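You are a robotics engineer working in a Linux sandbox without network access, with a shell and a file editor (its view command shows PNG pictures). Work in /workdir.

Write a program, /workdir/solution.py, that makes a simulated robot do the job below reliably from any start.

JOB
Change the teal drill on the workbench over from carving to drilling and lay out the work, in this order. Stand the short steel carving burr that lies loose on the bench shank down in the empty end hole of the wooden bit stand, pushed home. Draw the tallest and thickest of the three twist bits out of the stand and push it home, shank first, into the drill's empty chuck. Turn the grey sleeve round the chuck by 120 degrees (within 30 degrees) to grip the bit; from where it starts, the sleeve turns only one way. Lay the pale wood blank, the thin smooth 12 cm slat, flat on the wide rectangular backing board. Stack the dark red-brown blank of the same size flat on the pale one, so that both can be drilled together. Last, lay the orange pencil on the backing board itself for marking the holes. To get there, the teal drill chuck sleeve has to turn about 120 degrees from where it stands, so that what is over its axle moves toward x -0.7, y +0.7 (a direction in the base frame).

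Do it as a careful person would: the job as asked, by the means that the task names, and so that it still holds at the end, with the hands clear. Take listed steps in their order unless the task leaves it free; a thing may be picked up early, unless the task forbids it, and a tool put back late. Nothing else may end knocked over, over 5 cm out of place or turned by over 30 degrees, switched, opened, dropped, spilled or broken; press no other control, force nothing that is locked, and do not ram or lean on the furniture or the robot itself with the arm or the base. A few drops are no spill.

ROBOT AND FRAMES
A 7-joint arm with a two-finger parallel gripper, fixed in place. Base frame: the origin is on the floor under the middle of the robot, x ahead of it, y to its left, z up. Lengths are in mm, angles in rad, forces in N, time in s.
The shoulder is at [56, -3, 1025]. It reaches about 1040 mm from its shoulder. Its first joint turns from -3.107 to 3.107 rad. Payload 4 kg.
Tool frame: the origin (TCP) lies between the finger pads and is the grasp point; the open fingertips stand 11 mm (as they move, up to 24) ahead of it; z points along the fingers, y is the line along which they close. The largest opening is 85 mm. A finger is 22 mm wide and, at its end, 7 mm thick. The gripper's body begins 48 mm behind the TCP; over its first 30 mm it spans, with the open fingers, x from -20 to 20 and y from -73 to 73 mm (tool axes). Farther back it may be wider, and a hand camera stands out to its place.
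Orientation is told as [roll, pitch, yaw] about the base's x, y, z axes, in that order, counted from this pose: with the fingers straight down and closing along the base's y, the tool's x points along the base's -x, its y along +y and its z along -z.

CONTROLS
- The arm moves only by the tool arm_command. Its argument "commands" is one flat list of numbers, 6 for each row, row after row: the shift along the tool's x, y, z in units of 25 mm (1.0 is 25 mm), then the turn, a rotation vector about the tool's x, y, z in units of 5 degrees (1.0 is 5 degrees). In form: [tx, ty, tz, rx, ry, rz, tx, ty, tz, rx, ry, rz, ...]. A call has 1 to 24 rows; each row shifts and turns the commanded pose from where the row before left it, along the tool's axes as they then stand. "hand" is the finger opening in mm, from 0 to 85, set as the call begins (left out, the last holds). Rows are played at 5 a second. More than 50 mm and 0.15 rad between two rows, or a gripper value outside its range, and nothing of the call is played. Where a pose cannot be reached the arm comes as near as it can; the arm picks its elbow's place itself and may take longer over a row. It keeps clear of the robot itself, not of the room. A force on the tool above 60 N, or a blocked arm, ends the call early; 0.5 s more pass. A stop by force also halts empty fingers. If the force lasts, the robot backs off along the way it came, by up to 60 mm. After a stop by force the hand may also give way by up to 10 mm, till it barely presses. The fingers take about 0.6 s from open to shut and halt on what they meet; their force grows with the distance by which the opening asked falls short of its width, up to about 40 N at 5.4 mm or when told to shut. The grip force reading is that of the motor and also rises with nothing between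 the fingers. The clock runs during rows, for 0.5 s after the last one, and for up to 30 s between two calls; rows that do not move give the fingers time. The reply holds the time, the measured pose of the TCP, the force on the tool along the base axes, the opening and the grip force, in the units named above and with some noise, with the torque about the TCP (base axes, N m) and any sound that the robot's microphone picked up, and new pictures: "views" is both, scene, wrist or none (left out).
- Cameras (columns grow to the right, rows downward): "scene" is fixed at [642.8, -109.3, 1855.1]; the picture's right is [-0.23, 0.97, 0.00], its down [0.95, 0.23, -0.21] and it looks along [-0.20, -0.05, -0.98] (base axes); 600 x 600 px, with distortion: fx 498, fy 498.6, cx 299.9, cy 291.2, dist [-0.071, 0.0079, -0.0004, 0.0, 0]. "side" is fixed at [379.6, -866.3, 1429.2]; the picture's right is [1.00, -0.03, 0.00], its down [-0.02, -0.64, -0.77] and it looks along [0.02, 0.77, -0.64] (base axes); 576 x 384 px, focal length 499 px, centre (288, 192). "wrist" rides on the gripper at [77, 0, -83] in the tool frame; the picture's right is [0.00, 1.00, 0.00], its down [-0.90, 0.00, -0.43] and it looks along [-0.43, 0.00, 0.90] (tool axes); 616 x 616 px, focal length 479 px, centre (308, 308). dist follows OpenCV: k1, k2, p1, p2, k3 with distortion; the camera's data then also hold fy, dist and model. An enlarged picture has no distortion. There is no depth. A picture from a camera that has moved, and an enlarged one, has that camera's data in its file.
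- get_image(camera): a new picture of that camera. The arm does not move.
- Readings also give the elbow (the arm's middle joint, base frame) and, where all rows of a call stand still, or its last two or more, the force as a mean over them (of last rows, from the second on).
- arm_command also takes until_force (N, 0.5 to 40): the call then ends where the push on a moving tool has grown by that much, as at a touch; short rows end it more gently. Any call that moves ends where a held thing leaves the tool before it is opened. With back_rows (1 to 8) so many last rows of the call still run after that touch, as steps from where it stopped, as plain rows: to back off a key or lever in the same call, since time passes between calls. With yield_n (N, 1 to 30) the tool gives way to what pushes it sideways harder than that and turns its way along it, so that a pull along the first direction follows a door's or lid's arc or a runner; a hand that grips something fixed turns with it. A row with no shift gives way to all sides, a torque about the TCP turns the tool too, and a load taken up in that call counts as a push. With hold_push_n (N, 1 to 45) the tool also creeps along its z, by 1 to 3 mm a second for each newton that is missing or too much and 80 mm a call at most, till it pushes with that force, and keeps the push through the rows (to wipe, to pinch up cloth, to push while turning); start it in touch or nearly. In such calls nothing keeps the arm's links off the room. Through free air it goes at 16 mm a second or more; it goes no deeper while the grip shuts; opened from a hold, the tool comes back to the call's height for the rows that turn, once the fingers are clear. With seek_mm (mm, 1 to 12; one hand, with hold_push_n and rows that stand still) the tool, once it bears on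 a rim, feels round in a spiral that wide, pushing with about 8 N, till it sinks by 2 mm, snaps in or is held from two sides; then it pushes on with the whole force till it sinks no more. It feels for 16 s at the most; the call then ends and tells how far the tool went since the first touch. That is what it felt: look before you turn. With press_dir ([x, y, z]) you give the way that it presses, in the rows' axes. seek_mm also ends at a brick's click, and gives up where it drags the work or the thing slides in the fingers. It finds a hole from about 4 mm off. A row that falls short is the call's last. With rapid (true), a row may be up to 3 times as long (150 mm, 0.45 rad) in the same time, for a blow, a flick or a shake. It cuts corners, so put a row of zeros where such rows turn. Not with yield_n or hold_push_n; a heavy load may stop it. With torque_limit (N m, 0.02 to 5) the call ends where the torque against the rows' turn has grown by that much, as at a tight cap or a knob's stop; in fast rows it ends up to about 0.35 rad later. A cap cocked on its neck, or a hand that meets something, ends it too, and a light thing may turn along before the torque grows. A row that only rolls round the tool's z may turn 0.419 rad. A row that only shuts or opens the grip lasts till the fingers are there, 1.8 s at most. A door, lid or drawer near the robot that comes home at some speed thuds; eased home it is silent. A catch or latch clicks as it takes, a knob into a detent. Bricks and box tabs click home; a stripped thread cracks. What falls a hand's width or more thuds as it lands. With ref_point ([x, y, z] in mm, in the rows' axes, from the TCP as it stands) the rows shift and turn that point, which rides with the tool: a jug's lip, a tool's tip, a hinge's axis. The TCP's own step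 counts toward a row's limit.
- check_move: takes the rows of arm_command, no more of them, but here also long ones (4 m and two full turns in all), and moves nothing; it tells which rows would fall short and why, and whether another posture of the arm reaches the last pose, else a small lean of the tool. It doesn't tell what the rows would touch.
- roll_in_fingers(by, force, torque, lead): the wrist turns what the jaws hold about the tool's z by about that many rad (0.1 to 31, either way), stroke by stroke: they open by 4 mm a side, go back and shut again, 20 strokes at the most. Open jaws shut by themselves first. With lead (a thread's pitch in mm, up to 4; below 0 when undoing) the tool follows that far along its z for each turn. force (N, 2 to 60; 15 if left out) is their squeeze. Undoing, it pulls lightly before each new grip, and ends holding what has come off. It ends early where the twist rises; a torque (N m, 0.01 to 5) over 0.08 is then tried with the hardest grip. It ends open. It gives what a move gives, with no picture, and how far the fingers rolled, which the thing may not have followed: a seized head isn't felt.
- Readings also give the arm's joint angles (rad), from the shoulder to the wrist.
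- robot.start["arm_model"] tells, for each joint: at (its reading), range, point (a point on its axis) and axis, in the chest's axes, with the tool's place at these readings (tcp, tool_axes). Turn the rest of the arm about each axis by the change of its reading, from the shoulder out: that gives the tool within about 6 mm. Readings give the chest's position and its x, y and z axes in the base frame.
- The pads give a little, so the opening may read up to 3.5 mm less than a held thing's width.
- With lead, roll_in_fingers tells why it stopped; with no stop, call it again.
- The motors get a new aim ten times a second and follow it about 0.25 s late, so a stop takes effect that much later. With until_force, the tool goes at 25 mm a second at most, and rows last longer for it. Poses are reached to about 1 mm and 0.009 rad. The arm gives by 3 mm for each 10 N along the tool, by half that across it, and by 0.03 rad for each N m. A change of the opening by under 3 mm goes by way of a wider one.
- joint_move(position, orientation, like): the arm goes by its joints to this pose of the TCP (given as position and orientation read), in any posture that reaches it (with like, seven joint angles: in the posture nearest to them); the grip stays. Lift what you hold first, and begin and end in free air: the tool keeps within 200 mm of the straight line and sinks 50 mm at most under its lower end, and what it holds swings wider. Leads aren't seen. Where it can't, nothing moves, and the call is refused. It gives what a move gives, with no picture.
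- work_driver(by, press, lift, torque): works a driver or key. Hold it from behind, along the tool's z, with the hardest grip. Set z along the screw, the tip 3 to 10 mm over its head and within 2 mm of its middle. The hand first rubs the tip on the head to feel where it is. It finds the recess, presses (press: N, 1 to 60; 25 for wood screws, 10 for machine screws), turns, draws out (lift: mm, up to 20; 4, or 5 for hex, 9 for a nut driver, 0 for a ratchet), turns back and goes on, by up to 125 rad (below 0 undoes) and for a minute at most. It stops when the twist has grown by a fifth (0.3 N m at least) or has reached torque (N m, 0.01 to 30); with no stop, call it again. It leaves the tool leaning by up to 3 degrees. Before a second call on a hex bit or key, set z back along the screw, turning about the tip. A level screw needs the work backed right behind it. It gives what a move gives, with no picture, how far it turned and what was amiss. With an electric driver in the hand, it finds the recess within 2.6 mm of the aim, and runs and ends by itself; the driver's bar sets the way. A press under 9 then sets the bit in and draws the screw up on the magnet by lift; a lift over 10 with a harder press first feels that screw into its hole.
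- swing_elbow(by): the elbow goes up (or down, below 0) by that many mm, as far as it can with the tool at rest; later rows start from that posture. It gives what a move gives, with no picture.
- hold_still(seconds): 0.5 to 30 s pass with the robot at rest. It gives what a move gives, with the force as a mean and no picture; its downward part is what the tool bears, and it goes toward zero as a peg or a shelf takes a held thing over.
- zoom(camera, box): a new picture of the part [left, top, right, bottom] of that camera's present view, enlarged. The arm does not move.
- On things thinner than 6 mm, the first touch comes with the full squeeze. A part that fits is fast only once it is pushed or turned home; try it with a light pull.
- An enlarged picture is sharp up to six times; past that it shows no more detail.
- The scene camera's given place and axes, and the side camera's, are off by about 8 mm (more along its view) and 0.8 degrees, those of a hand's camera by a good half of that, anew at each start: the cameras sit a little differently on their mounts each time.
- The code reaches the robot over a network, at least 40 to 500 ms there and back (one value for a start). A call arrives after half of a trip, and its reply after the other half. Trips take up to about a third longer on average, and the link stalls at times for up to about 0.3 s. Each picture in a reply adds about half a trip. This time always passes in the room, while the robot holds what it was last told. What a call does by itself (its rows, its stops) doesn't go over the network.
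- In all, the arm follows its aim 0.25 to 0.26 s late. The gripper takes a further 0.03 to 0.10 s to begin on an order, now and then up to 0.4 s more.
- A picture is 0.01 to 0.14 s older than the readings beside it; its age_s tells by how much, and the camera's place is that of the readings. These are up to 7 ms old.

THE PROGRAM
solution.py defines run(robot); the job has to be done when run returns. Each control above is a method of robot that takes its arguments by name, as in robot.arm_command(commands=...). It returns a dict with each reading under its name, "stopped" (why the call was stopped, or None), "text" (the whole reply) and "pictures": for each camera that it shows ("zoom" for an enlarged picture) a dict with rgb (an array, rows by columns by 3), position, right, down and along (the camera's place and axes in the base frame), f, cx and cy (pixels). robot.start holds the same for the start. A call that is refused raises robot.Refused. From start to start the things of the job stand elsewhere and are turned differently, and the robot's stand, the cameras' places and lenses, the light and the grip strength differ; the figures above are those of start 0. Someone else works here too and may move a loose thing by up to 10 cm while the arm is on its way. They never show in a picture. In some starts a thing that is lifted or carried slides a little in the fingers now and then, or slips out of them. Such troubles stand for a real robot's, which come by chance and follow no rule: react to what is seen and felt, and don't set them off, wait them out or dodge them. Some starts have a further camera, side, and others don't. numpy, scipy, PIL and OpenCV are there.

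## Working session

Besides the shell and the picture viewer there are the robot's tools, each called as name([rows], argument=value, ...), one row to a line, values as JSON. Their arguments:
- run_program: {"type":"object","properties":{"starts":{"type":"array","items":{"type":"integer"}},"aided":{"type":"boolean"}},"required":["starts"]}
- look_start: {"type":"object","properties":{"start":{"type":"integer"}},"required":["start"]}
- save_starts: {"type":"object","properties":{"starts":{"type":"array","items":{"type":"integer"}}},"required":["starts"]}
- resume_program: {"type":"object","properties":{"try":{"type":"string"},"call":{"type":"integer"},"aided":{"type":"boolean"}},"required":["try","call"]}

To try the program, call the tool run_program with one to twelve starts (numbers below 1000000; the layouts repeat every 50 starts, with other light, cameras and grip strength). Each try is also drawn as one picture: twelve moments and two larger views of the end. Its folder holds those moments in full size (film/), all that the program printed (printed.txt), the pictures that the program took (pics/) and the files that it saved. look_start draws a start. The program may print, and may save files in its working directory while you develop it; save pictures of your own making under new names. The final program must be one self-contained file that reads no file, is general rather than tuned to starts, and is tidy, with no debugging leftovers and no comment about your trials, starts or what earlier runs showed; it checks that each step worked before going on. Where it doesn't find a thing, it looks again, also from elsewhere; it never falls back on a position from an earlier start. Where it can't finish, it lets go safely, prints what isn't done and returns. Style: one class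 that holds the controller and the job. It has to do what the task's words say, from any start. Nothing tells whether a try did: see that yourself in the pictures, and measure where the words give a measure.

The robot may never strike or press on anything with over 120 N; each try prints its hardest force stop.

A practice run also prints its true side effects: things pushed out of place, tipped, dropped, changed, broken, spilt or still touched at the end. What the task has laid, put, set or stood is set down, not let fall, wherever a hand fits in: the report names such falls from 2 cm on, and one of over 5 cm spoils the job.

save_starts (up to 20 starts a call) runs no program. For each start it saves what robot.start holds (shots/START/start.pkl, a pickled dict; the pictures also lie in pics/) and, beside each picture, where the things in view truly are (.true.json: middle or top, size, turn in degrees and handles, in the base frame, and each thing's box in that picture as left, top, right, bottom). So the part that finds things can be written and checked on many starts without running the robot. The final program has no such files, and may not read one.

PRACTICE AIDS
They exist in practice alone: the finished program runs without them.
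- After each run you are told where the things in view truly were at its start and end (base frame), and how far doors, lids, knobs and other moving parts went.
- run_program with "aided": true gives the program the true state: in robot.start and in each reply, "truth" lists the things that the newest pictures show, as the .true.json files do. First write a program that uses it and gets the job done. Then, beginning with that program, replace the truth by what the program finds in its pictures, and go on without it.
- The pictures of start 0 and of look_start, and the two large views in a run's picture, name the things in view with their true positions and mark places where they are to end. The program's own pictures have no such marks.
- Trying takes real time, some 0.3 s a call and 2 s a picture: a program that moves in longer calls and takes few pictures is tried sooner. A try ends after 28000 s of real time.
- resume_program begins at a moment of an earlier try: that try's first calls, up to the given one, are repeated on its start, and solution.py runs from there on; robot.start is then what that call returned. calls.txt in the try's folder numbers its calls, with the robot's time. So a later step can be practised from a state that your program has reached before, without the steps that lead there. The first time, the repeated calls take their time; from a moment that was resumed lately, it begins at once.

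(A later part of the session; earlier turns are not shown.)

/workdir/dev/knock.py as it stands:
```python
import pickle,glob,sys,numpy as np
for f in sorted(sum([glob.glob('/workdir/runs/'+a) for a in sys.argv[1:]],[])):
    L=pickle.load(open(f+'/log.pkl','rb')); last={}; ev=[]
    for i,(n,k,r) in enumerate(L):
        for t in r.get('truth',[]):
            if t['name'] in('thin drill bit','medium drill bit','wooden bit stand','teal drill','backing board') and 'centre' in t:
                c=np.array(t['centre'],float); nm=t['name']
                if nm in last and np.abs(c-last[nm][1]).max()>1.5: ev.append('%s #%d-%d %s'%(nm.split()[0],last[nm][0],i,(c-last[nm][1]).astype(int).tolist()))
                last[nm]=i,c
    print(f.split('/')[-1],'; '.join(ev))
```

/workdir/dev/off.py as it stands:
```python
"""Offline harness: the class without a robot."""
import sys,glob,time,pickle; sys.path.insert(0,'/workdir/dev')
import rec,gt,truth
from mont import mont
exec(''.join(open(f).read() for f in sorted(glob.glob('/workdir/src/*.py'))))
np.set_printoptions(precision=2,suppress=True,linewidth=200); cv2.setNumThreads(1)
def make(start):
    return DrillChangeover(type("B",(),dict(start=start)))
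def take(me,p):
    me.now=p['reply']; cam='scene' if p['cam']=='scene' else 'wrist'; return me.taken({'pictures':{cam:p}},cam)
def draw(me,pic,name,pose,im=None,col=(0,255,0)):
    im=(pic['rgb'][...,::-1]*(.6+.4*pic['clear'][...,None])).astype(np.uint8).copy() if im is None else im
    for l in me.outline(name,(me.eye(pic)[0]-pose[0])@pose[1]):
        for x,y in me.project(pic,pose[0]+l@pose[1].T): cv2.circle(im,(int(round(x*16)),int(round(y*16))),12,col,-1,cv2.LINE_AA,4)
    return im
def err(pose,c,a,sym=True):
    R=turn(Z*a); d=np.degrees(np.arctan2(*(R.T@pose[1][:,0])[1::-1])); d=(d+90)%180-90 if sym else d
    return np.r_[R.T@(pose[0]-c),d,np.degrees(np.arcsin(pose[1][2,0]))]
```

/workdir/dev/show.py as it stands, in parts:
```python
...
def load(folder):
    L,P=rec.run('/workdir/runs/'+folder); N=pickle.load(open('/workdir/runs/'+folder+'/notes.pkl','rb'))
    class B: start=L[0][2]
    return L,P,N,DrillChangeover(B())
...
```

```bash
cd /workdir; cat src/40_job.py
```

```text
    # ------------------------------------------------------------------- the job

    def survey(self):
        """Look once for every thing, so that the hand can keep clear of them all."""
        for name in ("stand", "drill", "board", "pale blank", "dark blank", "pencil", "burr"):
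            with suppress(RuntimeError):
                self.find(name)

    def read_stand(self):
        """Measure the stand: the mouths of its holes, and how far something stands out of each."""
        pictures = self.measure("stand")
        mouths = [along(self.things["stand"], x) for x in self.HOLES]
        stubs = [self.stub(pictures, mouth, Z, 9) for mouth in mouths]
        self.bulk["stand"] = [((x, 0, stub / 2), (6, 6, stub)) for x, stub in zip(self.HOLES, stubs) if stub > 22]
        if max(stubs) > max(self.SIZES["bit"][0] - self.HOLE_DEPTH - 4, sorted(stubs)[-2] + 5 - self.setbacks / 2):
            self.tallest = mouths[np.argmax(stubs)]
        return mouths, stubs

    def press_burr(self):
        """Grip the burr where it stands in its hole and push it home. Tells whether it was there."""
        (p, R), self.at_hole = self.at_hole, None
        home = False
        for _ in range(3):
            self.grip(18)
            self.approach([(p + Z * 6 + level(R[:, 2]) * 7, R)])
            if self.grip(0) < 4:
                break
            home = self.feel(-Z * 6, 6.0)
            if home:
                break
        self.grip(18)
        self.shift(Z * 10 - level(R[:, 2]) * 25, step=10)
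        return home

    def stand_burr(self):
        if self.at_hole and self.press_burr():
            return
        mouths, stubs = self.read_stand()
        mouth = mouths[0] if stubs[0] < stubs[-1] else mouths[-1]
        if not min(stubs[0], stubs[-1]) < 35 < max(stubs[0], stubs[-1]):
            raise RuntimeError("it is not clear which end hole is empty")
        self.take("burr", lambda seat: self.alignments("burr", seat, mouth, -Z, (-22, 10)))
        self.at_hole = self.easiest(self.alignments("burr", self.seat, mouth, -Z, (-22, 10)))[0][-1]
        self.insert(mouth, -Z, 10, 8)
        for _ in range(3):      # fingertips that bear on the stand would drag it as they open
            self.shift(np.zeros(3), rest=3)
            if self.force[2] > 0.7:
                self.shift(Z)
        self.at_hole = self.aim
        self.release()
        if not self.press_burr():
            raise RuntimeError("the burr is not standing in its hole")

    def out_of_chuck(self):
        """Measure the drill, and see how far a bit stands out of its chuck."""
        pictures = self.measure("drill", self.SLEEVE)
        drill = self.things["drill"]
        return self.stub(pictures, along(drill, self.CHUCK_MOUTH), drill[1][:, 0], 5)

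    def draw_bit(self, mouth, way, out):
        """Grip the bit that stands so far out of a hole near its tip, and draw it out."""
        depth, tilt = self.SIZES["bit"][0] - out, turn(Y * 130 * DEG)
        seat = Z * 17 - tilt[:, 0] * 35, tilt
        poses, = self.easiest(self.alignments("bit", seat, mouth, way, (-20, depth)))
        p, R = poses[-1]
        self.approach([(p + Z * 40, R), (p, R), poses[0]])
        self.grip(26)
        self.approach([(p + Z * 2, R)])
        self.settle(p, within=1.0)
        self.close_on("bit", seat)
        self.move(*poses[0], step=6)

    def chuck_bit(self):
        home, standing = (self.SIZES["bit"][0] - depth for depth in (self.CHUCK_DEPTH, self.HOLE_DEPTH))
        out = self.out_of_chuck()
        if home - 15 < out < home + 4:
            return
        drill = self.things["drill"]
        mouth, way = along(drill, self.CHUCK_MOUTH), -drill[1][:, 0]
        if out > home:
            self.draw_bit(mouth, way, out)
        else:
            mouths, stubs = self.read_stand()
            if self.tallest is None:
                raise RuntimeError("it is not clear which bit is the tallest")
            if self.bit_hole is None:
                self.bit_hole = self.tallest
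            hole = np.argmin(np.linalg.norm(mouths - self.bit_hole, axis=1))
            if stubs[hole] > standing / 2:
                self.draw_bit(mouths[hole], -Z, standing)
            else:
                self.take("bit", lambda seat: self.alignments("bit", seat, mouth, way, (-22, self.CHUCK_DEPTH)))
        floor = (mouth - way * 30) * [1, 1, 0] + Z * (self.bench + 13)
        self.haven = self.easiest(self.alignments("bit", self.seat, floor, way, (0,)))[0][0]
        if not self.insert(mouth, way, self.CHUCK_DEPTH + 9, self.CHUCK_DEPTH - 5):
            self.shift(-way * (self.CHUCK_DEPTH + 25), step=8)
            raise RuntimeError("the bit missed the chuck")
        self.release()
        self.shift(-self.R[:, 2] * 30, step=10)
        if not home - 15 < self.out_of_chuck() < home + 4:
            raise RuntimeError("the bit is not home in the chuck")

    def turn_sleeve(self):
        if self.setbacks:
            self.measure("drill", self.SLEEVE)
        drill, stroke = self.things["drill"], self.SLEEVE_TURN / 4
        middle, axis = along(drill, self.SLEEVE), -drill[1][:, 0]

        def hand(pitch, roll):
            R = turn(axis * roll) @ frame(axis * np.sin(pitch) - Z * np.cos(pitch), axis)
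            return middle - R[:, 2] * 12, R

        plans = []
        for pitch, roll in product(np.array([30, 45, 55]) * DEG, (0, -stroke / 2)):
            p, R = hand(pitch, roll)
            plans.append((2 * pitch + abs(roll), [(p + Z * 50, R), (p, R), hand(pitch, roll + stroke)], pitch, roll))
        poses, pitch, roll = self.easiest(plans)
        self.approach(poses)
        self.grip(56)
        self.approach([(poses[1][0] + Z * 2, poses[1][1])])
        while self.turned < self.SLEEVE_TURN - 8 * DEG:
            self.settle(*poses[1], within=1.0)
            if abs(self.grip(0) - self.SIZES["drill"][1]) > 4:
                raise RuntimeError("the fingers missed the sleeve")
            before = self.R
            free = self.move(*hand(pitch, roll + min(stroke, self.SLEEVE_TURN - self.turned)),
                             step=1.0, rest=1, torque_limit=0.8)
            self.turned += rotvec(self.R @ before.T) @ axis
            self.grip(54)
            if not free:
                self.balked.append(poses[-1])
                raise RuntimeError("the sleeve does not turn")
        self.move(*poses[1], step=2)

    def on_board(self, name, pose, margin=3, clear_of=()):
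        """Whether a thing in this pose is so far inside the board's edges, and as far from these others."""
        rim = [pose[0] + pose[1] @ (self.SIZES[name] * np.array([x, y, 0]))
               for x in np.linspace(-0.5, 0.5, 7) for y in (-0.5, 0.5)]
        others = [other for other in clear_of if other != name and other in self.things]
        return all(self.on_slab("board", point, margin)
                   and not any(self.on_slab(other, point, -margin) for other in others) for point in rim)

    def lay_on_board(self, name, yaws):
        """Lay a thing on a free part of the board, turned by one of these angles against it."""
        board, blanks, spots = self.find("board"), ("pale blank", "dark blank"), []
        for x, y, yaw in product(range(-100, 101, 20), (0, 20, -20), yaws):
            pose = compose(board, (np.array([x, y, self.height(name)]), turn(Z * yaw * DEG)))
            if self.on_board(name, pose, 15, blanks):
                spots.append((np.linalg.norm(pose[0] - self.shoulder) / 50 + abs(y) / 20 + abs(yaw) / 30, pose))
        self.fetch(name, spots)
        if not self.on_board(name, self.lay(spots), 3, blanks):
            raise RuntimeError(f"the {name} is not flat on the board")

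    def lay_pale(self):
        self.lay_on_board("pale blank", (0,))

    def stack_dark(self):
        def on_top_of(pose):
            return compose(pose, (Z * self.height("dark blank"), np.eye(3)))

        if "pale blank" not in self.things or not self.on_board("pale blank", self.things["pale blank"]):
            self.lay_pale()
        self.fetch("dark blank", [(0, on_top_of(self.things["pale blank"]))])
        spot = on_top_of(self.find("pale blank"))
        if not self.on_board("dark blank", spot):
            raise RuntimeError("the pale blank is no longer on the board")
        place, axes = self.lay([(0, spot)])
        if np.linalg.norm(place - spot[0]) > 6 or abs(axes[:, 0] @ spot[1][:, 1]) > 5 * DEG:
            raise RuntimeError("the dark blank is not square on the pale one")

    def lay_pencil(self):
        self.lay_on_board("pencil", (0, 20, -20, 40, -40))

    def attempt(self, step):
        """Do a step, beginning it afresh after a setback. Tells whether it is done."""
        for self.setbacks in range(self.TRIES):
            try:
                self.let_go()
                step()
                return True
            except Exception as setback:
                print(f"{step.__name__}: {setback}")
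        return False

    def run(self):
        steps = [(self.stand_burr, "stand the burr in the bit stand"),
                 (self.chuck_bit, "push the thick bit into the chuck"),
                 (self.turn_sleeve, "turn the sleeve"),
                 (self.lay_pale, "lay the pale blank on the board"),
                 (self.stack_dark, "stack the dark blank on the pale one"),
                 (self.lay_pencil, "lay the pencil on the board")]
        self.attempt(self.survey)
        while steps and self.attempt(steps[0][0]):
            steps.pop(0)
        self.attempt(self.rise)
        print("Not done: " + "; ".join(words for _, words in steps) if steps else "The job is done.")


def run(robot):
    DrillChangeover(robot).run()
```

```bash
cd /workdir; cat src/25_looking.py; cat src/30_handling.py
```

```text
    # ------------------------------------------------------------------- looking

    def viewpoint(self, place, distance, azimuth, lean):
        """The hand's pose for a look at a place, the line of sight leaning so much from the vertical."""
        side, tilt = heading(azimuth), np.arcsin(-self.sight[0]) - lean
        R = frame(side * np.sin(tilt) - Z * np.cos(tilt), side)
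        ray = R @ (self.PAST_LOAD if self.held else self.sight)
        p = place - R @ self.lens - ray * distance
        return p + ray / ray[2] * max(0.0, self.bench + 130 - self.lowest(p, R)), R

    def look(self, place, distance, unlike=()):
        """A wrist picture of a place, from where it is easy and unlike these other pictures."""
        plans = []
        for azimuth, lean in product(range(0, 360, 20), (0, 12, -12, 25, -25, -38)):
            p, R = self.viewpoint(place, distance, azimuth * DEG, lean * DEG)
            alike = sum(4 * max(0, 1 - between(R, other["hand"]) / 1.3)
                        + 3 * max(0, 1 - np.linalg.norm(R @ self.sight - other["along"]) / 0.45) for other in unlike)
            plans.append((alike + (0 if unlike else abs(lean) / 8), [(p, R)]))
        self.approach(*self.easiest(plans))
        if self.held:
            self.shift(np.zeros(3), rest=2)
        else:
            self.grip(85)
        self.album.append(self.snap())
        return self.album[-1]

    def focus(self, picture):
        """The place on the bench in the middle of a picture, and how far round it the picture shows."""
        middle, = self.on_bench(picture, np.array([[picture["cx"], picture["cy"]]]))
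        return middle, min(0.63 * np.linalg.norm(middle - picture["position"]), 750)

    def overviews(self, name, ahead):
        """Pictures to search for a thing: those at hand if it is a new one, then new ones with the arm aside."""
        if name not in self.last_seen:
            yield from [*self.album, self.taken(self.robot.start, "scene")]
        for aside in (60, -60):
            place = self.shoulder * [1, 1, 0] + heading(ahead + aside * DEG) * 400 + Z * (self.bench + 330)
            with suppress(RuntimeError):
                self.approach(*self.easiest([(0, [(place, frame(-Z, heading(a * DEG)))]) for a in range(0, 360, 30)]))
            yield self.snap("scene")

    def fooled(self, name, place):
        """How often closer looks did not bear out a find of this thing near a place."""
        return sum(other == name and np.linalg.norm(place - spot) < 100 for other, spot in self.mirages)

    def guesses(self, name, *guises):
        """Places at which to look for a thing, the likeliest first."""
        if name in self.last_seen:
            yield self.last_seen[name]
        work = [place for place, _ in self.things.values()]
        middle = np.mean(work, 0) if work else self.focus(self.taken(self.robot.start, "scene"))[0]
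        ahead, doubtful = bearing(middle - self.shoulder), []
        for picture in self.overviews(name, ahead):
            finds = [find for guise in (name, *guises) for find in self.search(picture, guise, *self.focus(picture))]
            for score, (place, _) in finds:
                away = min([np.linalg.norm(place - other) for other in work], default=0)
                score /= 1 + (away / 480) ** 6 + self.fooled(name, place)
                if score > 0.62:
                    yield place
                else:
                    doubtful.append((score, place))
        yield from (place for _, place in sorted(doubtful, key=lambda guess: -guess[0])[:10])
        for angle, reach in product((0, 30, -30, 60, -60), (600, 380)):
            yield self.shoulder * [1, 1, 0] + heading(ahead + angle * DEG) * reach + Z * self.bench

    def on_slab(self, name, place, margin=0.0):
        """Whether a place is over a slab, and so far from its edges."""
        local = (place - self.things[name][0]) @ self.things[name][1]
        return all(np.abs(local[:2]) < np.divide(self.SIZES[name][:2], 2) - margin)

    def on_drill(self, name, place):
        """Whether a place is on the drill's body, where no other thing can lie."""
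        if name == "drill" or "drill" not in self.things:
            return False
        x, y, _ = (place - self.things["drill"][0]) @ self.things["drill"][1]
        return -220 < x < self.CHUCK_MOUTH and abs(y) < (35 if x < 0 else 18)

    def support(self, name, place):
        """The height of what a thing at this place rests on."""
        under = [other for other in self.SLABS if other in self.things and not name.startswith(other)
                 and name not in ("board", "stand", "drill") and self.on_slab(other, place)]
        return max([self.things[other][0][2] for other in under], default=self.bench)

    def sure(self, name):
        """The score that a thing's fit has to reach; a little less after each setback."""
        return self.SURE[name] * 0.95 ** min(self.setbacks, 4)

    def recognise(self, picture, name, place):
        """A thing's pose if this picture shows it near a place, else None."""
        poses = [(*self.things[name], 0)] if name in self.things else []
        for likeness, (found, axes) in self.search(picture, name, place, 130 + self.SIZES[name][0] * 0.6)[:2]:
            eye, top = self.eye(picture)[0], self.support(name, found) + self.height(name)
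            doubt = max(self.PLAIN.get(name, 0) - likeness, 0)
            if likeness > 0.35 - doubt / 4 and not self.on_drill(name, found):
                doubt += self.fooled(name, found) / 12
                poses.append((eye + (found - eye) * (top - eye[2]) / (found[2] - eye[2]), axes, doubt))
        for place, axes, doubt in poses:
            if self.SIZES[name][1] > 20:
                fits = [self.fit([picture], name, (place + axes[:, 0] * ahead, axes), (5, 4, 0, 0, 0, 3))
                        for ahead in self.SHIFTS]
            else:
                close = self.enlarge(picture, place, self.SIZES[name][0] + 30)
                fits = [self.fit([close], name, (place + axes[:, 1] * aside, axes @ turn(Z * flip)),
                                 (6, 2, 0, 0, 0, 4)) for aside, flip in product((0, 4, -4), (0, np.pi))]
            score, pose = max(fits, key=lambda fit: fit[0])
            if score > self.sure(name) + doubt:
                return pose
        return None

    def find(self, name, *guises):
        """Look till the wrist camera shows a thing, maybe in one of these other guises, and return its pose."""
        tried = []
        for place in self.guesses(name, *guises):
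            place = place * [1, 1, 0] + Z * self.bench
            if sum(np.linalg.norm(place - other) < 40 for other in tried) > 1:
                continue
            try:
                picture = self.look(place, 270 + self.SIZES[name][0] * 0.4,
                                    unlike=[self.album[-1]] if tried else ())
            except RuntimeError:
                continue
            tried.append(place)
            for guise in (name, *guises):
                pose = self.recognise(picture, guise, place)
                if pose:
                    for other in (name, *guises):
                        self.things.pop(other, None)
                    self.things[guise] = pose
                    self.last_seen[name] = self.last_seen[guise] = pose[0]
                    return pose
        self.things.pop(name, None)
        raise RuntimeError(f"the {name} is nowhere to be seen")

    def measure(self, name, x=0):
        """Take a thing's pose closely, round the point x along it, from several sides. Returns the pictures."""
        pose = self.find(name)
        place, pictures, close = along(pose, x), [self.album[-1]], []
        for distance, aside in ((250, 0), (330, 50), (250, 0), (290, -50)):
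            pictures.append(self.look(place + pose[1][:, 1] * aside, distance, unlike=pictures))
            close.append(self.enlarge(pictures[-1], place, 150))
        self.calibrate(self.album, place)
        # A thing that gets carried may have fallen and come to rest on another's edge.
        askew = np.array([0, 0, 6, 12 * (name in self.SLABS), 10, 0]) * (name in self.GRIPS)
        _, pose = max((self.fit(pictures, name, (along(pose, ahead), pose[1]), (4, 4, 2, 0, 0, 2) + askew)
                       for ahead in self.SHIFTS), key=lambda fit: fit[0])
        score, pose = self.fit(close, name, pose, (1, 1, 1, 0, 0, 1) + askew / 5)
        if score < self.sure(name):
            del self.things[name], self.last_seen[name]
            self.mirages.append((name, place))
            raise RuntimeError(f"the pictures of the {name} disagree")
        self.things[name] = pose
        return pictures

    def watch(self, name):
        """Check from close by that a thing still lies where it was, and return its pose."""
        picture = self.snap()
        if name == "burr":
            picture = self.enlarge(picture, self.things[name][0], 70)
        score, (place, axes) = self.fit([picture], name, self.things[name], (0.5, 1.5, 1, 0, 0, 1.5))
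        if score < self.sure(name):
            raise RuntimeError(f"the {name} is no longer where it was")
        self.things[name] = np.r_[place[:2], self.things[name][0][2]], axes
        return self.things[name]

    def watch_load(self):
        """See whether the held thing has slid in the fingers, and keep how it sits now."""
        name, pose = self.held, compose(self.hand, self.seat)
        picture = self.snap()
        if name in ("burr", "bit"):
            picture = self.enlarge(picture, pose[0] if name == "burr" else along(pose, -28), 90)
        pivot, least = (Z * 18 - self.seat[0]) @ self.seat[1][:, 0], self.sure(name)
        for spread in self.SLIDES[name]:
            score, seen = self.fit([picture], "shank" if name == "bit" else name, pose, spread, pivot)
            if score > least:
                self.hold(name, compose(inverse(self.hand), seen))
                least = score + 0.08

    # ------------------------------------------------------------------ handling

    def grasp(self, name, side, pitch, x, skew=0):
        """The hand's pose in a lying thing's frame, with the fingertips down at its underside."""
        pitch = pitch * DEG
        R = turn(Z * skew * DEG) @ frame(side * X * np.sin(pitch) - Z * np.cos(pitch), side * X)
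        low = -self.height(name) + self.PAD * abs(np.sin(pitch)) + 1.5 * (name in self.SLABS)
        return X * x + Z * low - R[:, 2] * self.tip(self.SIZES[name][1]), R

    def shove(self, name):
        """Move a thing aside with the shut fingers, toward where there is more room.

        One that stands on its edge is tipped over. One that lies is drawn along by its top, and
        aslant, so that it slides and does not roll.
        """
        pose, (_, width, height) = self.things.pop(name), self.SIZES[name]
        standing, plans = height > 2 * width, []
        lengthwise, sideways = level(pose[1].T[:2])
        # Where the fingers begin, sideways and up, and their stroke, sideways and lengthwise.
        ways = [(-25, height - 8, 36, 0)] if standing else product((0, 3, 6, 9), [height + 8], [30], (60, -60))
        for side, pitch, way, (aside, up, across, ahead) in product((1, -1), (0, 30), (sideways, -sideways), ways):
            p, R = compose(pose, self.grasp(name, side, pitch, 0, 0 if standing else 90))
            start, stroke = p + way * aside + Z * up, way * across + lengthwise * ahead
            after = compose((pose[0] + stroke, pose[1]), self.grasp(name, side, pitch, 0))
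            clash = self.clash(start - Z * 8, R, 0) + self.clash(*after, max(width, height) + 14)
            plans.append((pitch + abs(aside) + clash, [(start + Z * 35, R), (start, R)], stroke))
        poses, stroke = self.easiest(plans)
        self.approach(poses)
        self.grip(0)
        self.approach(poses[1:])
        if standing:
            self.feel(stroke, 12.0, step=4)
        elif self.feel(-Z * 15, 3.0):
            self.shift(np.zeros(3), rest=5, hold_push_n=4.0)
            self.shift(stroke, step=3, hold_push_n=4.0)
        self.shift(Z * 35)

    def take(self, name, uses):
        """Pick a lying thing up so that it can be used; uses(seat) gives the plans for that."""
        (self.measure if self.setbacks or name in self.PLAIN else self.find)(name)
        pose, width = self.things.pop(name), self.SIZES[name][1]
        up = pose[1][:, 2]
        sides, pitches, places, skews = self.GRIPS[name]
        plans = []
        for side, pitch, x in product(sides, pitches, places):
            seat = inverse(self.grasp(name, side, pitch, x))
            penalty = pitches.index(pitch) + abs(x - places[0]) / 15 + self.cheapest(uses(seat))[1]
            for skew, play in product(skews, (14, 6)):
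                opening = (width + 2 * self.PAD * abs(np.sin(skew * DEG))) / np.cos(skew * DEG) + play
                grasp = self.grasp(name, side, pitch, x, skew)
                p, R = compose(pose, grasp)
                plans.append((penalty + abs(skew) / 3 - play / 4 + self.clash(p, R, opening),
                              [(p + up * 45, R), (p, R)], grasp, seat, opening, skew))
        self.things[name] = pose
        poses, grasp, seat, opening, skew = self.easiest(plans)
        self.approach(poses)
        self.grip(opening)
        p, R = compose(self.watch(name), grasp)
        if not self.move(p + up * 4, R, step=5, until_force=4.0):
            self.balked.append((p, R))
            self.shift(up * 35)
            if self.setbacks:
                self.shove(name)
            raise RuntimeError(f"the fingers met something beside the {name}")
        p, R = compose(self.watch(name), grasp)
        for squaring in (True, False) if skew else (False,):
            self.settle(p + up * 4, R, within=1.0)
            if name in self.SLABS:
                self.move(p, until_force=3.0)
            else:
                self.feel(-up * 8, 2.5)
            if squaring:    # a first grip only turns the thing square to the jaws
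                self.grip(0)
                self.grip(width + 14)
        self.haven = self.aim
        self.close_on(name, seat)
        self.shift(Z * 50, step=12)

    def close_on(self, name, seat):
        width = self.SIZES[name][1]
        if not 0.7 * width < self.grip(0) < 1.15 * width + 1:
            self.things.pop(name, None)
            raise RuntimeError(f"the fingers missed the {name}")
        self.hold(name, seat)

    def release(self):
        """Open the fingers a little, and return the thing's pose."""
        name, pose = self.held, compose(self.hand, self.seat)
        self.hold(None)
        self.grip(min(85, self.now["width"] + 12))
        return pose

    def set_down(self, p, R):
        """Lower what is held to this pose of the hand till it rests. Tells whether it does."""
        return not self.move(p + Z * 4, R, step=5, until_force=3.0) or self.feel(-Z * 12, 3.0)

    def let_go(self):
        """Put down what is held, if anything, and take the hand up clear of the work."""
        if self.held:
            p, R = self.haven
            self.approach([(p + Z * 40, R), (p, R)])
            self.set_down(p, R)
            self.release()
        elif self.now["gripper_force"] > 5:
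            self.grip(min(85, self.now["width"] + 12))
        self.rise()

    def alignments(self, name, seat, mouth, way, depths):
        """Plans for the hand with a rod's shank end at these depths in a hole, for each roll of the rod."""
        plans = []
        for roll in range(0, 360, 10):
            axes = turn(way * roll * DEG) @ frame(-way, X + Y + Z)[:, [2, 0, 1]]
            p, R = compose((mouth - way * self.SIZES[name][0] / 2, axes), inverse(seat))
            poses = [(p + way * depth, R) for depth in depths]
            plans.append((self.clash(*poses[-1], 20) + 3 * abs(R[2, 1]), poses))
        return plans

    def insert(self, mouth, way, depth, enough):
        """Bring the held rod's shank into a hole, feeling round for it. Returns whether it touched the floor."""
        depths = (-22, 0, depth)
        self.approach(*self.easiest(self.alignments(self.held, self.seat, mouth, way, depths)))
        self.watch_load()
        poses, = self.easiest(self.alignments(self.held, self.seat, mouth, way, depths))
        self.approach(poses)
        p, R = poses[1]
        side = R[:, 1]
        back = 10.0
        for a, b in self.POKES:
            start = p + np.cross(way, side) * a + side * b
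            self.settle(start - way * back, R)
            touched = self.feel(way * (back + depth), 2.5, step=1.0)
            sunk = (self.p - p) @ way
            for _ in range(6):
                if not touched or sunk < 7:
                    break
                self.shift(way * 0.5, rest=3)
                self.shift(np.clip(0.4 * (self.force - way * (self.force @ way)), -1, 1) - way * 1.5)
                touched = self.feel(way * (depth - sunk + 1), 4.0, step=0.5)
                before, sunk = sunk, (self.p - p) @ way
                if sunk >= enough and sunk < before + 1.5:
                    break
            if sunk >= enough:
                return touched
            back = max(4.0 - sunk, 3.0)
            self.shift(-way * (sunk + back), step=5)
        raise RuntimeError(f"the {self.held} does not go into its hole")

    def layings(self, name, seat, spots):
        """Plans for the hand to lay a thing at one of these (penalty, pose) spots."""
        plans = []
        for penalty, spot in spots:
            for flip in (0, np.pi):
                p, R = compose((spot[0], spot[1] @ turn(Z * flip)), inverse(seat))
                plans.append((penalty + self.clash(p, R, self.SIZES[name][1] + 12), [(p + Z * 30, R), (p, R)]))
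        return plans

    def fetch(self, name, spots):
        """Pick a thing up so that it can be laid at one of these (penalty, pose) spots."""
        on_edge = name + " on edge"
        if self.setbacks and on_edge in self.SIZES:
            self.find(name, on_edge)
            if on_edge in self.things:
                self.measure(on_edge)
                self.shove(on_edge)
        self.take(name, lambda seat: self.layings(name, seat, spots))

    def lay(self, spots):
        """Lay the held thing at one of these (penalty, pose) spots, and return where it is then seen."""
        name = self.held
        self.approach(*self.easiest(self.layings(name, self.seat, spots)))
        self.watch_load()
        poses, = self.easiest(self.layings(name, self.seat, spots))
        self.approach(poses)
        if not self.set_down(*poses[1]):
            raise RuntimeError(f"there is nothing under the {name} to lay it on")
        place, axes = self.release()
        self.rise()
        place[2] = self.support(name, place) + self.height(name)
        self.things[name] = place, frame(Z, axes[:, 0])
        return self.find(name)
```

```bash
cd /workdir; cat src/20_vision.py; cat dev/show.py; ls runs/031_start221 runs/031_start221/pics | head -60
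```

```text
    # ------------------------------------------------------------------ pictures

    def taken(self, reply, camera):
        """A picture, with its colours as logarithms and the part that no finger hides."""
        picture = dict(reply["pictures"][camera], hand=None if camera == "scene" else self.R)
        picture["tone"] = np.log(picture["rgb"].astype(np.float32) + 8) @ self.OPPONENTS
        picture["clear"] = np.ones(picture["rgb"].shape[:2], np.float32)
        if camera != "scene":
            half, tip = self.now["width"] / 2, self.tip(self.now["width"]) + 1
            for side in (1, -1):
                finger = np.array([[x, side * (half + y), z] for x in (-12, 12)
                                   for y, z in ((0.5, tip), (9, tip), (25, 10), (25, -45), (0.5, -45))])
                corners = self.project(picture, self.p + finger @ self.R.T)
                cv2.fillConvexPoly(picture["clear"], cv2.convexHull(corners.astype(np.int32)), 0)
        return picture

    def snap(self, camera="wrist"):
        return self.taken(self.robot.get_image(camera=camera), camera)

    def enlarge(self, picture, place, size):
        """A new, enlarged wrist picture of so many mm round a place in this one."""
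        side = picture["rgb"].shape[0]
        half = np.clip(picture["f"] * size / 2 / np.linalg.norm(place - self.eye(picture)[0]), 52, side / 2)
        x, y = np.clip(self.project(picture, place), half, side - half)
        box = [int(edge) for edge in (x - half, y - half, x + half, y + half)]
        return self.taken(self.robot.zoom(camera="wrist", box=box), "zoom")

    def eye(self, picture):
        """The camera's pose, corrected for how the hand camera sits on its mount."""
        axes = np.column_stack([picture["right"], picture["down"], picture["along"]])
        if picture["hand"] is None:
            return picture["position"], axes
        shift, spin = self.mount.reshape(2, 3) @ picture["hand"].T
        return picture["position"] + shift, turn(spin / 300) @ axes

    def project(self, picture, points):
        position, axes = self.eye(picture)
        local = (points - position) @ axes
        xy = local[..., :2] / np.maximum(local[..., 2:], 1)
        if "dist" in picture:
            r2 = np.minimum((xy ** 2).sum(-1, keepdims=True), 2)
            xy = xy * (1 + picture["dist"][0] * r2 + picture["dist"][1] * r2 ** 2)
        return xy * picture["f"] + [picture["cx"] - 0.5, picture["cy"] - 0.5]

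    def on_bench(self, picture, pixels):
        position, axes = self.eye(picture)
        xy = (pixels - [picture["cx"] - 0.5, picture["cy"] - 0.5]) / picture["f"]
        rays = np.c_[xy, np.ones(len(xy))] @ axes.T
        return position + rays * (self.bench - position[2]) / rays[:, 2:]

    def sample(self, picture, layer, points):
        """The values of a layer of the picture at a 2D array of places."""
        return cv2.remap(layer, self.project(picture, points).astype(np.float32), None, cv2.INTER_LINEAR)

    def grid(self, middle, reach, pitch, height=0.0):
        x, y = np.meshgrid(*[np.arange(-reach, reach + pitch / 2, pitch)] * 2)
        return np.dstack([x + middle[0], y + middle[1], np.full(x.shape, self.bench + height)])

    def calibrate(self, pictures, middle):
        """Find the camera's seat and the bench's height that make the wood grain agree between views."""
        for pitch, levels in ((1.5, 2), (0.7, 1), (0.7, 0)):
            grid = self.grid(middle, 260, pitch)
            plans, masks, pairs = [], [], []
            for picture in pictures:
                grey = self.sample(picture, picture["tone"], grid)[..., 0]
                grain = blur(grey, 1.2) - blur(grey, 5)
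                plans.append(np.uint8(np.clip(128 + 50 * grain / np.sqrt(blur(grain ** 2, 10) + 1e-5), 0, 255)))
                masks.append(ndimage.minimum_filter(self.sample(picture, picture["clear"], grid) > 0.9, 31))
            for a, b in zip(*np.triu_indices(len(pictures), 1)):
                spots = cv2.goodFeaturesToTrack(plans[a], 120, 0.05, 12, mask=np.uint8(masks[a] & masks[b]),
                                                blockSize=15)
                if spots is None:
                    continue
                moved, found, error = cv2.calcOpticalFlowPyrLK(plans[a], plans[b], spots, None,
                                                               winSize=(27, 27), maxLevel=levels)
                good = (found[:, 0] > 0) & (error[:, 0] < 24)
                pairs.append([(pictures[i], self.project(pictures[i], grid[0, 0] + pitch * xy[good, 0] @ [X, Y]))
                              for i, xy in ((a, spots), (b, moved))])

            def misses(values):
                self.mount, self.bench = values[:6], values[6]
                pixels = np.concatenate([(self.project(b[0], self.on_bench(*a)) - b[1]).ravel() for a, b in pairs])
                return np.r_[pixels / (1 + (pixels / pitch * 1.5) ** 2) ** 0.35, self.mount / 3]

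            misses(least_squares(misses, np.r_[self.mount, self.bench]).x)

    # ------------------------------------------------------------ finding things

    def edges(self, tone, faint):
        """Edge strength (0 to 1) times the cosine and sine of twice the edge's normal, and the gradient."""
        gx, gy = (cv2.Sobel(tone * np.float32([1, 2, 2]), -1, *order) / 8 for order in ((1, 0), (0, 1)))
        xx, yy, xy = (gx * gx).sum(-1), (gy * gy).sum(-1), (gx * gy).sum(-1)
        return np.dstack([xx - yy, 2 * xy]) / (xx + yy + faint ** 2)[..., None], np.sqrt(xx + yy)

    def against_bench(self, picture, grid, window):
        """Colours on a grid as shares of the bench's colour round there."""
        middle = len(grid) // 2
        coarser = np.linalg.norm(np.diff(self.project(picture, grid[middle, middle:middle + 2]), axis=0))
        rgb = blur(picture["rgb"].astype(np.float32) + 8, 0.3 * coarser)
        bench = np.median(rgb[::8, ::8][picture["clear"][::8, ::8] > 0], axis=0)
        clear = self.sample(picture, picture["clear"], grid)[..., None] > 0.99
        plan = np.where(clear, self.sample(picture, rgb, grid), bench) / bench
        for bright in (1, 0):       # a channel that is burnt out follows the next one
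            burnt = plan[..., bright] * bench[bright] > 245
            plan[burnt, bright] = plan[burnt, bright:bright + 2].max(-1)
        step = max(1, int(window / 9))
        around = ndimage.median_filter(plan[step // 2::step, step // 2::step], (9, 9, 1))
        around = cv2.resize(around, plan.shape[:2])
        light = around.mean(-1, keepdims=True)
        shares = plan / np.clip(light, 0.55, 1.6) / np.clip(around / light, 0.97, 1.03)
        return (shares - 1) @ self.OPPONENTS, clear

    def height(self, name):
        """How high a thing's pose is over what it rests on."""
        return self.SIZES[name][2] / (1 if name in self.SLABS else 2)

    def search(self, picture, name, middle, reach):
        """(score, pose) of the places in a picture that look most like a thing, the best first."""
        good, parts = self.LOOKS[name]
        length, width = sum(part[0] for part in parts), parts[-1][1]
        pitch = np.clip(np.mean([part[1] for part in parts]) / 15, 2, 4)
        grid = self.grid(middle, reach, pitch, self.height(name))
        tone, clear = self.against_bench(picture, grid, (3 * width + 40) / pitch)
        edges, rough = self.edges(tone, 0.025)
        look, edges, size = np.dstack([tone, rough]) * clear, edges * clear, len(grid)
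        finds = []
        for angle in np.arange(0, np.pi * (1 if parts[0] == parts[-1] else 2), 3 * pitch / min(length, 18 * width)):
            warp = cv2.getRotationMatrix2D(((size - 1) / 2,) * 2, angle / DEG, 1)
            colours = cv2.warpAffine(look, warp, (size, size))
            across = cv2.warpAffine(edges @ np.float32([np.cos(2 * angle), np.sin(2 * angle)]), warp, (size, size))
            boxes = {}

            def box(colour, long, wide, x, y):
                key = colour, int(long / pitch) | 1, int(wide / pitch) | 1
                if key not in boxes and colour:
                    usual, spread = np.float32(self.COLOURS[colour])
                    off = (cv2.blur(colours, key[1:]) - usual) / spread
                    boxes[key] = 1 / (1 + off ** 2 @ np.full(4, 0.25, np.float32))
                elif key not in boxes:
                    boxes[key] = cv2.blur(across, key[1:])
                return np.roll(boxes[key], (-round(y / pitch), -round(x / pitch)), (0, 1))

            inside, outside, rim, x = [], [], [], -length / 2
            for long, wide, colour in parts:
                inside.append(box(colour, 0.8 * long, 0.7 * wide, x + long / 2, 0))
                for side in (1, -1):
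                    outside.append(box("bench", long, 10, x + long / 2, side * (wide / 2 + 12)))
                    rim.append(-box(None, long, 0, x + long / 2, side * wide / 2))
                x += long
            for side in (1, -1) if parts[0] == parts[-1] else (1,):
                outside.append(box("bench", 16, 0.7 * width, side * (length / 2 + 18), 0))
                if width > 40:
                    rim.append(box(None, 0, 0.8 * width, side * length / 2, 0))
            score = (np.min(inside, 0) + np.mean(inside, 0)) / 2 * np.mean(outside, 0) * np.mean(rim, 0) / good
            for row, column in np.argwhere((score == cv2.dilate(score, np.ones((15, 15)))) & (score > 0.15)):
                place = grid[0, 0] + pitch * (cv2.invertAffineTransform(warp) @ [column, row, 1]) @ [X, Y]
                finds.append((score[row, column], (place, turn(Z * angle))))
        best = []
        for score, pose in sorted(finds, key=lambda find: -find[0]):
            if len(best) < 8 and all(np.linalg.norm(pose[0] - other[0]) > 50 for _, other in best):
                best.append((score, pose))
        return best

    def outline(self, name, eye):
        """The lines that a thing shows to an eye, all in the thing's frame (x along it)."""
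        arc = np.linspace(-1, 1, 13)[:, None]
        if name in self.SLABS:
            corners = self.SIZES[name] * np.array([[1, 1, 0], [-1, 1, 0], [-1, -1, 0], [1, -1, 0]]) / 2
            lines = [np.linspace(corners[i - 1], corners[i], 17) for i in range(4)]
            ring = self.HOLE_RADIUS * (np.cos(np.pi * arc) * X + np.sin(np.pi * arc) * Y)
            return lines + [ring + X * x for x in self.HOLES if name == "stand"]
        profile, rings = self.ROUNDS[name]
        near = unit(eye * [0, 1, 1])
        side = np.cross(X, near)
        x = np.linspace(profile[0][0], profile[-1][0], 41)[:, None]
        r = np.interp(x, *np.transpose(profile))
        cos = np.clip((r + np.gradient(r, x[:, 0], axis=0) * (eye[0] - x)) / (eye @ near), -1, 1)
        lines = [x * X + r * (cos * near + sign * np.sqrt(1 - cos ** 2) * side) for sign in (1, -1)]
        return lines + [x * X + r * (np.cos(1.2 * arc) * near + np.sin(1.2 * arc) * side) for x, r in rings]

    def fit(self, pictures, name, pose, spread, pivot=0.0):
        """Shift and turn a thing till its outline lies on the pictures' edges. Returns (score, pose).

        The spread tells how unsure the pose is: mm along the thing's axes, then degrees about
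        these axes through the pivot, a place along the thing.
        """
        def varied(values):
            change = values * spread
            axes = pose[1] @ turn(change[..., 3:] * DEG)
            return along(pose, pivot) + change[..., :3] @ pose[1].T - axes[..., 0] * pivot, axes

        sharp = [np.dstack([self.edges(blur(picture["tone"], 0.8), 0.03)[0], np.ones_like(picture["clear"])])
                 * cv2.erode(picture["clear"], np.ones((5, 5)))[..., None] for picture in pictures]
        draws, mean, scatter = np.random.default_rng(0), np.zeros(6), np.eye(6)
        best = pose
        for softness in (4, 2, 1):
            layers = [blur(layer, softness) for layer in sharp]
            outlines = [self.outline(name, (self.eye(picture)[0] - best[0]) @ best[1]) for picture in pictures]
            for _ in range(5):
                values = mean + draws.standard_normal((700, 6)) @ np.linalg.cholesky(scatter).T
                places, turns = varied(values)
                agree, seen = 0, 0
                for picture, layer, lines in zip(pictures, layers, outlines):
                    ends = np.concatenate([np.stack([line[:-1], line[1:]]) for line in lines], 1)
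                    weights = np.concatenate([np.full(len(line) - 1, 1 / (len(line) - 1)) for line in lines])
                    a, b = (self.project(picture, places[:, None] + end @ turns.transpose(0, 2, 1)) for end in ends)
                    normal = 2 * np.arctan2(*(b - a).transpose(2, 0, 1)[::-1])
                    found = cv2.remap(layer, np.float32(a + b) / 2, None, cv2.INTER_LINEAR)
                    agree -= (found[..., 0] * np.cos(normal) + found[..., 1] * np.sin(normal)) @ weights / len(lines)
                    seen += found[..., 2] @ weights / len(lines)
                scores = agree / np.maximum(seen, 0.4 * len(pictures))
                elite = np.argsort(0.004 * (values ** 2).sum(1) - scores)[:50]
                mean, scatter = values[elite].mean(0), 1.5 * np.cov(values[elite].T) + 1e-4 * np.eye(6)
                best = varied(mean)
        return scores[elite].mean(), best

    def stub(self, pictures, foot, way, lean):
        """How far a thin rod stands out from a place, within so many degrees of a direction.

        It reaches as far as all pictures show fine detail there, and most a stripe unlike its sides.
        """
        lengths = np.arange(0, 90, 0.5)
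        leans = [[a * DEG, b * DEG, 1] for a, b in product(np.linspace(-lean, lean, 11), repeat=2)]
        lines = foot + lengths[:, None] * unit(leans @ frame(way, X + Y + Z).T)[:, None]
        rough, stripe, views = np.inf, 0, 1e-6
        for picture in pictures:
            sight = foot - self.eye(picture)[0]
            mm, side = picture["f"] / np.linalg.norm(sight), unit(np.cross(way, sight))
            fine, soft, coarse = (blur(picture["tone"], sigma * mm) for sigma in (0.35, 0.8, 1.55))
            detail = np.sqrt(blur((fine - coarse) ** 2 @ np.float32([1, 4, 4]), mm))
            left, middle, right = (self.sample(picture, soft, lines + side * y) for y in (-5.5, 0, 5.5))
            seen = self.sample(picture, picture["clear"], lines) > 0.99
            rough = np.minimum(rough, np.where(seen, self.sample(picture, detail, lines), np.inf))
            stripe += seen * np.clip(((middle - left) * (middle - right)) @ [1, 4, 4] / 0.2 ** 2, 0, 1)
            views += seen
        gain = np.cumsum(np.minimum(rough / 0.055, 1.5) + stripe / views - 1.6, axis=1)
        return lengths[gain.max(0).argmax()]
"""show.py run name index...: overlay logged fits"""
from off import *
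def load(folder):
    L,P=rec.run('/workdir/runs/'+folder); N=pickle.load(open('/workdir/runs/'+folder+'/notes.pkl','rb'))
    class B: start=L[0][2]
    return L,P,N,DrillChangeover(B())
def pic_at(me,P,i):
    p=[q for q in P if q['i']<=i][-1]; return take(me,p)
if __name__=='__main__':
    ims=[]
    for arg in sys.argv[1:]:
        folder,name,idx=arg.split(':'); L,P,N,me=load(folder); F=[n for n in N if n[2]==name]
        for k in eval('[%s]'%idx):
            _,i,_,pose,spread,sc,q,me.mount,me.bench=F[k]; pic=pic_at(me,P,i)
            im=draw(me,pic,name,pose,col=(0,0,255)); im=draw(me,pic,name,q,im); im=cv2.resize(im,(600,600)); cv2.putText(im,'%s #%d %.2f'%(folder,i,sc),(5,20),0,.6,(0,255,255),2); ims.append(im)
    cv2.imwrite('/tmp/v/o.png',mont(ims,min(3,len(ims))))
runs/031_start221:
calls.txt
diag.txt
film
film.png
log.pkl
notes.pkl
pics
printed.txt
solution.py

runs/031_start221/pics:
000_scene.json
000_scene.png
000_side.json
000_side.png
000_wrist.json
000_wrist.png
005_wrist.json
005_wrist.png
010_wrist.json
010_wrist.png
015_wrist.json
015_wrist.png
020_wrist.json
020_wrist.png
025_wrist.json
025_wrist.png
030_wrist.json
030_wrist.png
031_zoom.json
031_zoom.png
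036_wrist.json
036_wrist.png
037_zoom.json
037_zoom.png
042_wrist.json
042_wrist.png
047_wrist.json
047_wrist.png
048_zoom.json
048_zoom.png
054_wrist.json
054_wrist.png
055_zoom.json
055_zoom.png
060_wrist.json
060_wrist.png
061_zoom.json
061_zoom.png
070_wrist.json
070_wrist.png
071_zoom.json
071_zoom.png
077_wrist.json
077_wrist.png
078_zoom.json
078_zoom.png
083_wrist.json
083_wrist.png
```

```bash
cd /workdir/dev; OMP_NUM_THREADS=1 python3 - <<'E'
import pickle
N=pickle.load(open('/workdir/runs/031_start221/notes.pkl','rb'))
F=[n for n in N if n[2]=='pale blank']
for k,n in enumerate(F): print(k,n[1],round(float(n[5]),3),n[6][0].round(1),n[3][0].round(1))
E
OMP_NUM_THREADS=1 python3 show.py "031_start221:pale blank:-4,-3,-2"; python3 knock.py '031*'
```

```text
0 16 0.788 [ 426.9 -190.8  818. ] [ 426.2 -192.   818. ]
1 16 0.788 [ 426.9 -190.8  818. ] [ 432.3 -179.4  818. ]
2 16 0.788 [ 426.9 -190.9  818. ] [ 420.2 -204.7  818. ]
3 277 0.815 [ 431.7 -188.2  818. ] [ 426.9 -190.8  818. ]
4 277 0.815 [ 431.7 -188.1  818. ] [ 433.  -178.2  818. ]
5 277 0.814 [ 431.7 -188.2  818. ] [ 420.8 -203.5  818. ]
6 281 0.774 [ 431.9 -187.9  817.9] [ 431.7 -188.2  818. ]
7 283 0.766 [ 431.7 -187.6  817.9] [ 431.9 -187.9  818. ]
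8 291 0.584 [ 680.4 -253.8  869.5] [ 679.9 -254.   869.2]
9 291 0.625 [ 680.2 -253.5  871.2] [ 679.9 -254.   869.2]
10 300 0.746 [ 680.2 -255.9  840. ] [ 680.3 -255.2  840. ]
11 300 0.746 [ 680.2 -255.9  840. ] [ 690.2 -245.3  840. ]
12 300 0.746 [ 680.2 -255.9  840. ] [ 670.5 -265.1  840. ]
13 320 0.647 [ 674.  -261.3  840. ] [ 680.2 -255.9  840. ]
14 320 0.617 [ 679.7 -255.6  840. ] [ 690.1 -245.9  840. ]
15 320 0.648 [ 673.9 -261.4  840. ] [ 670.3 -265.8  840. ]
031_start164 
031_start181 
031_start200 
031_start203 
031_start219 
031_start221 
031_start223 
031_start225 
031_start231 
031_start238 
```

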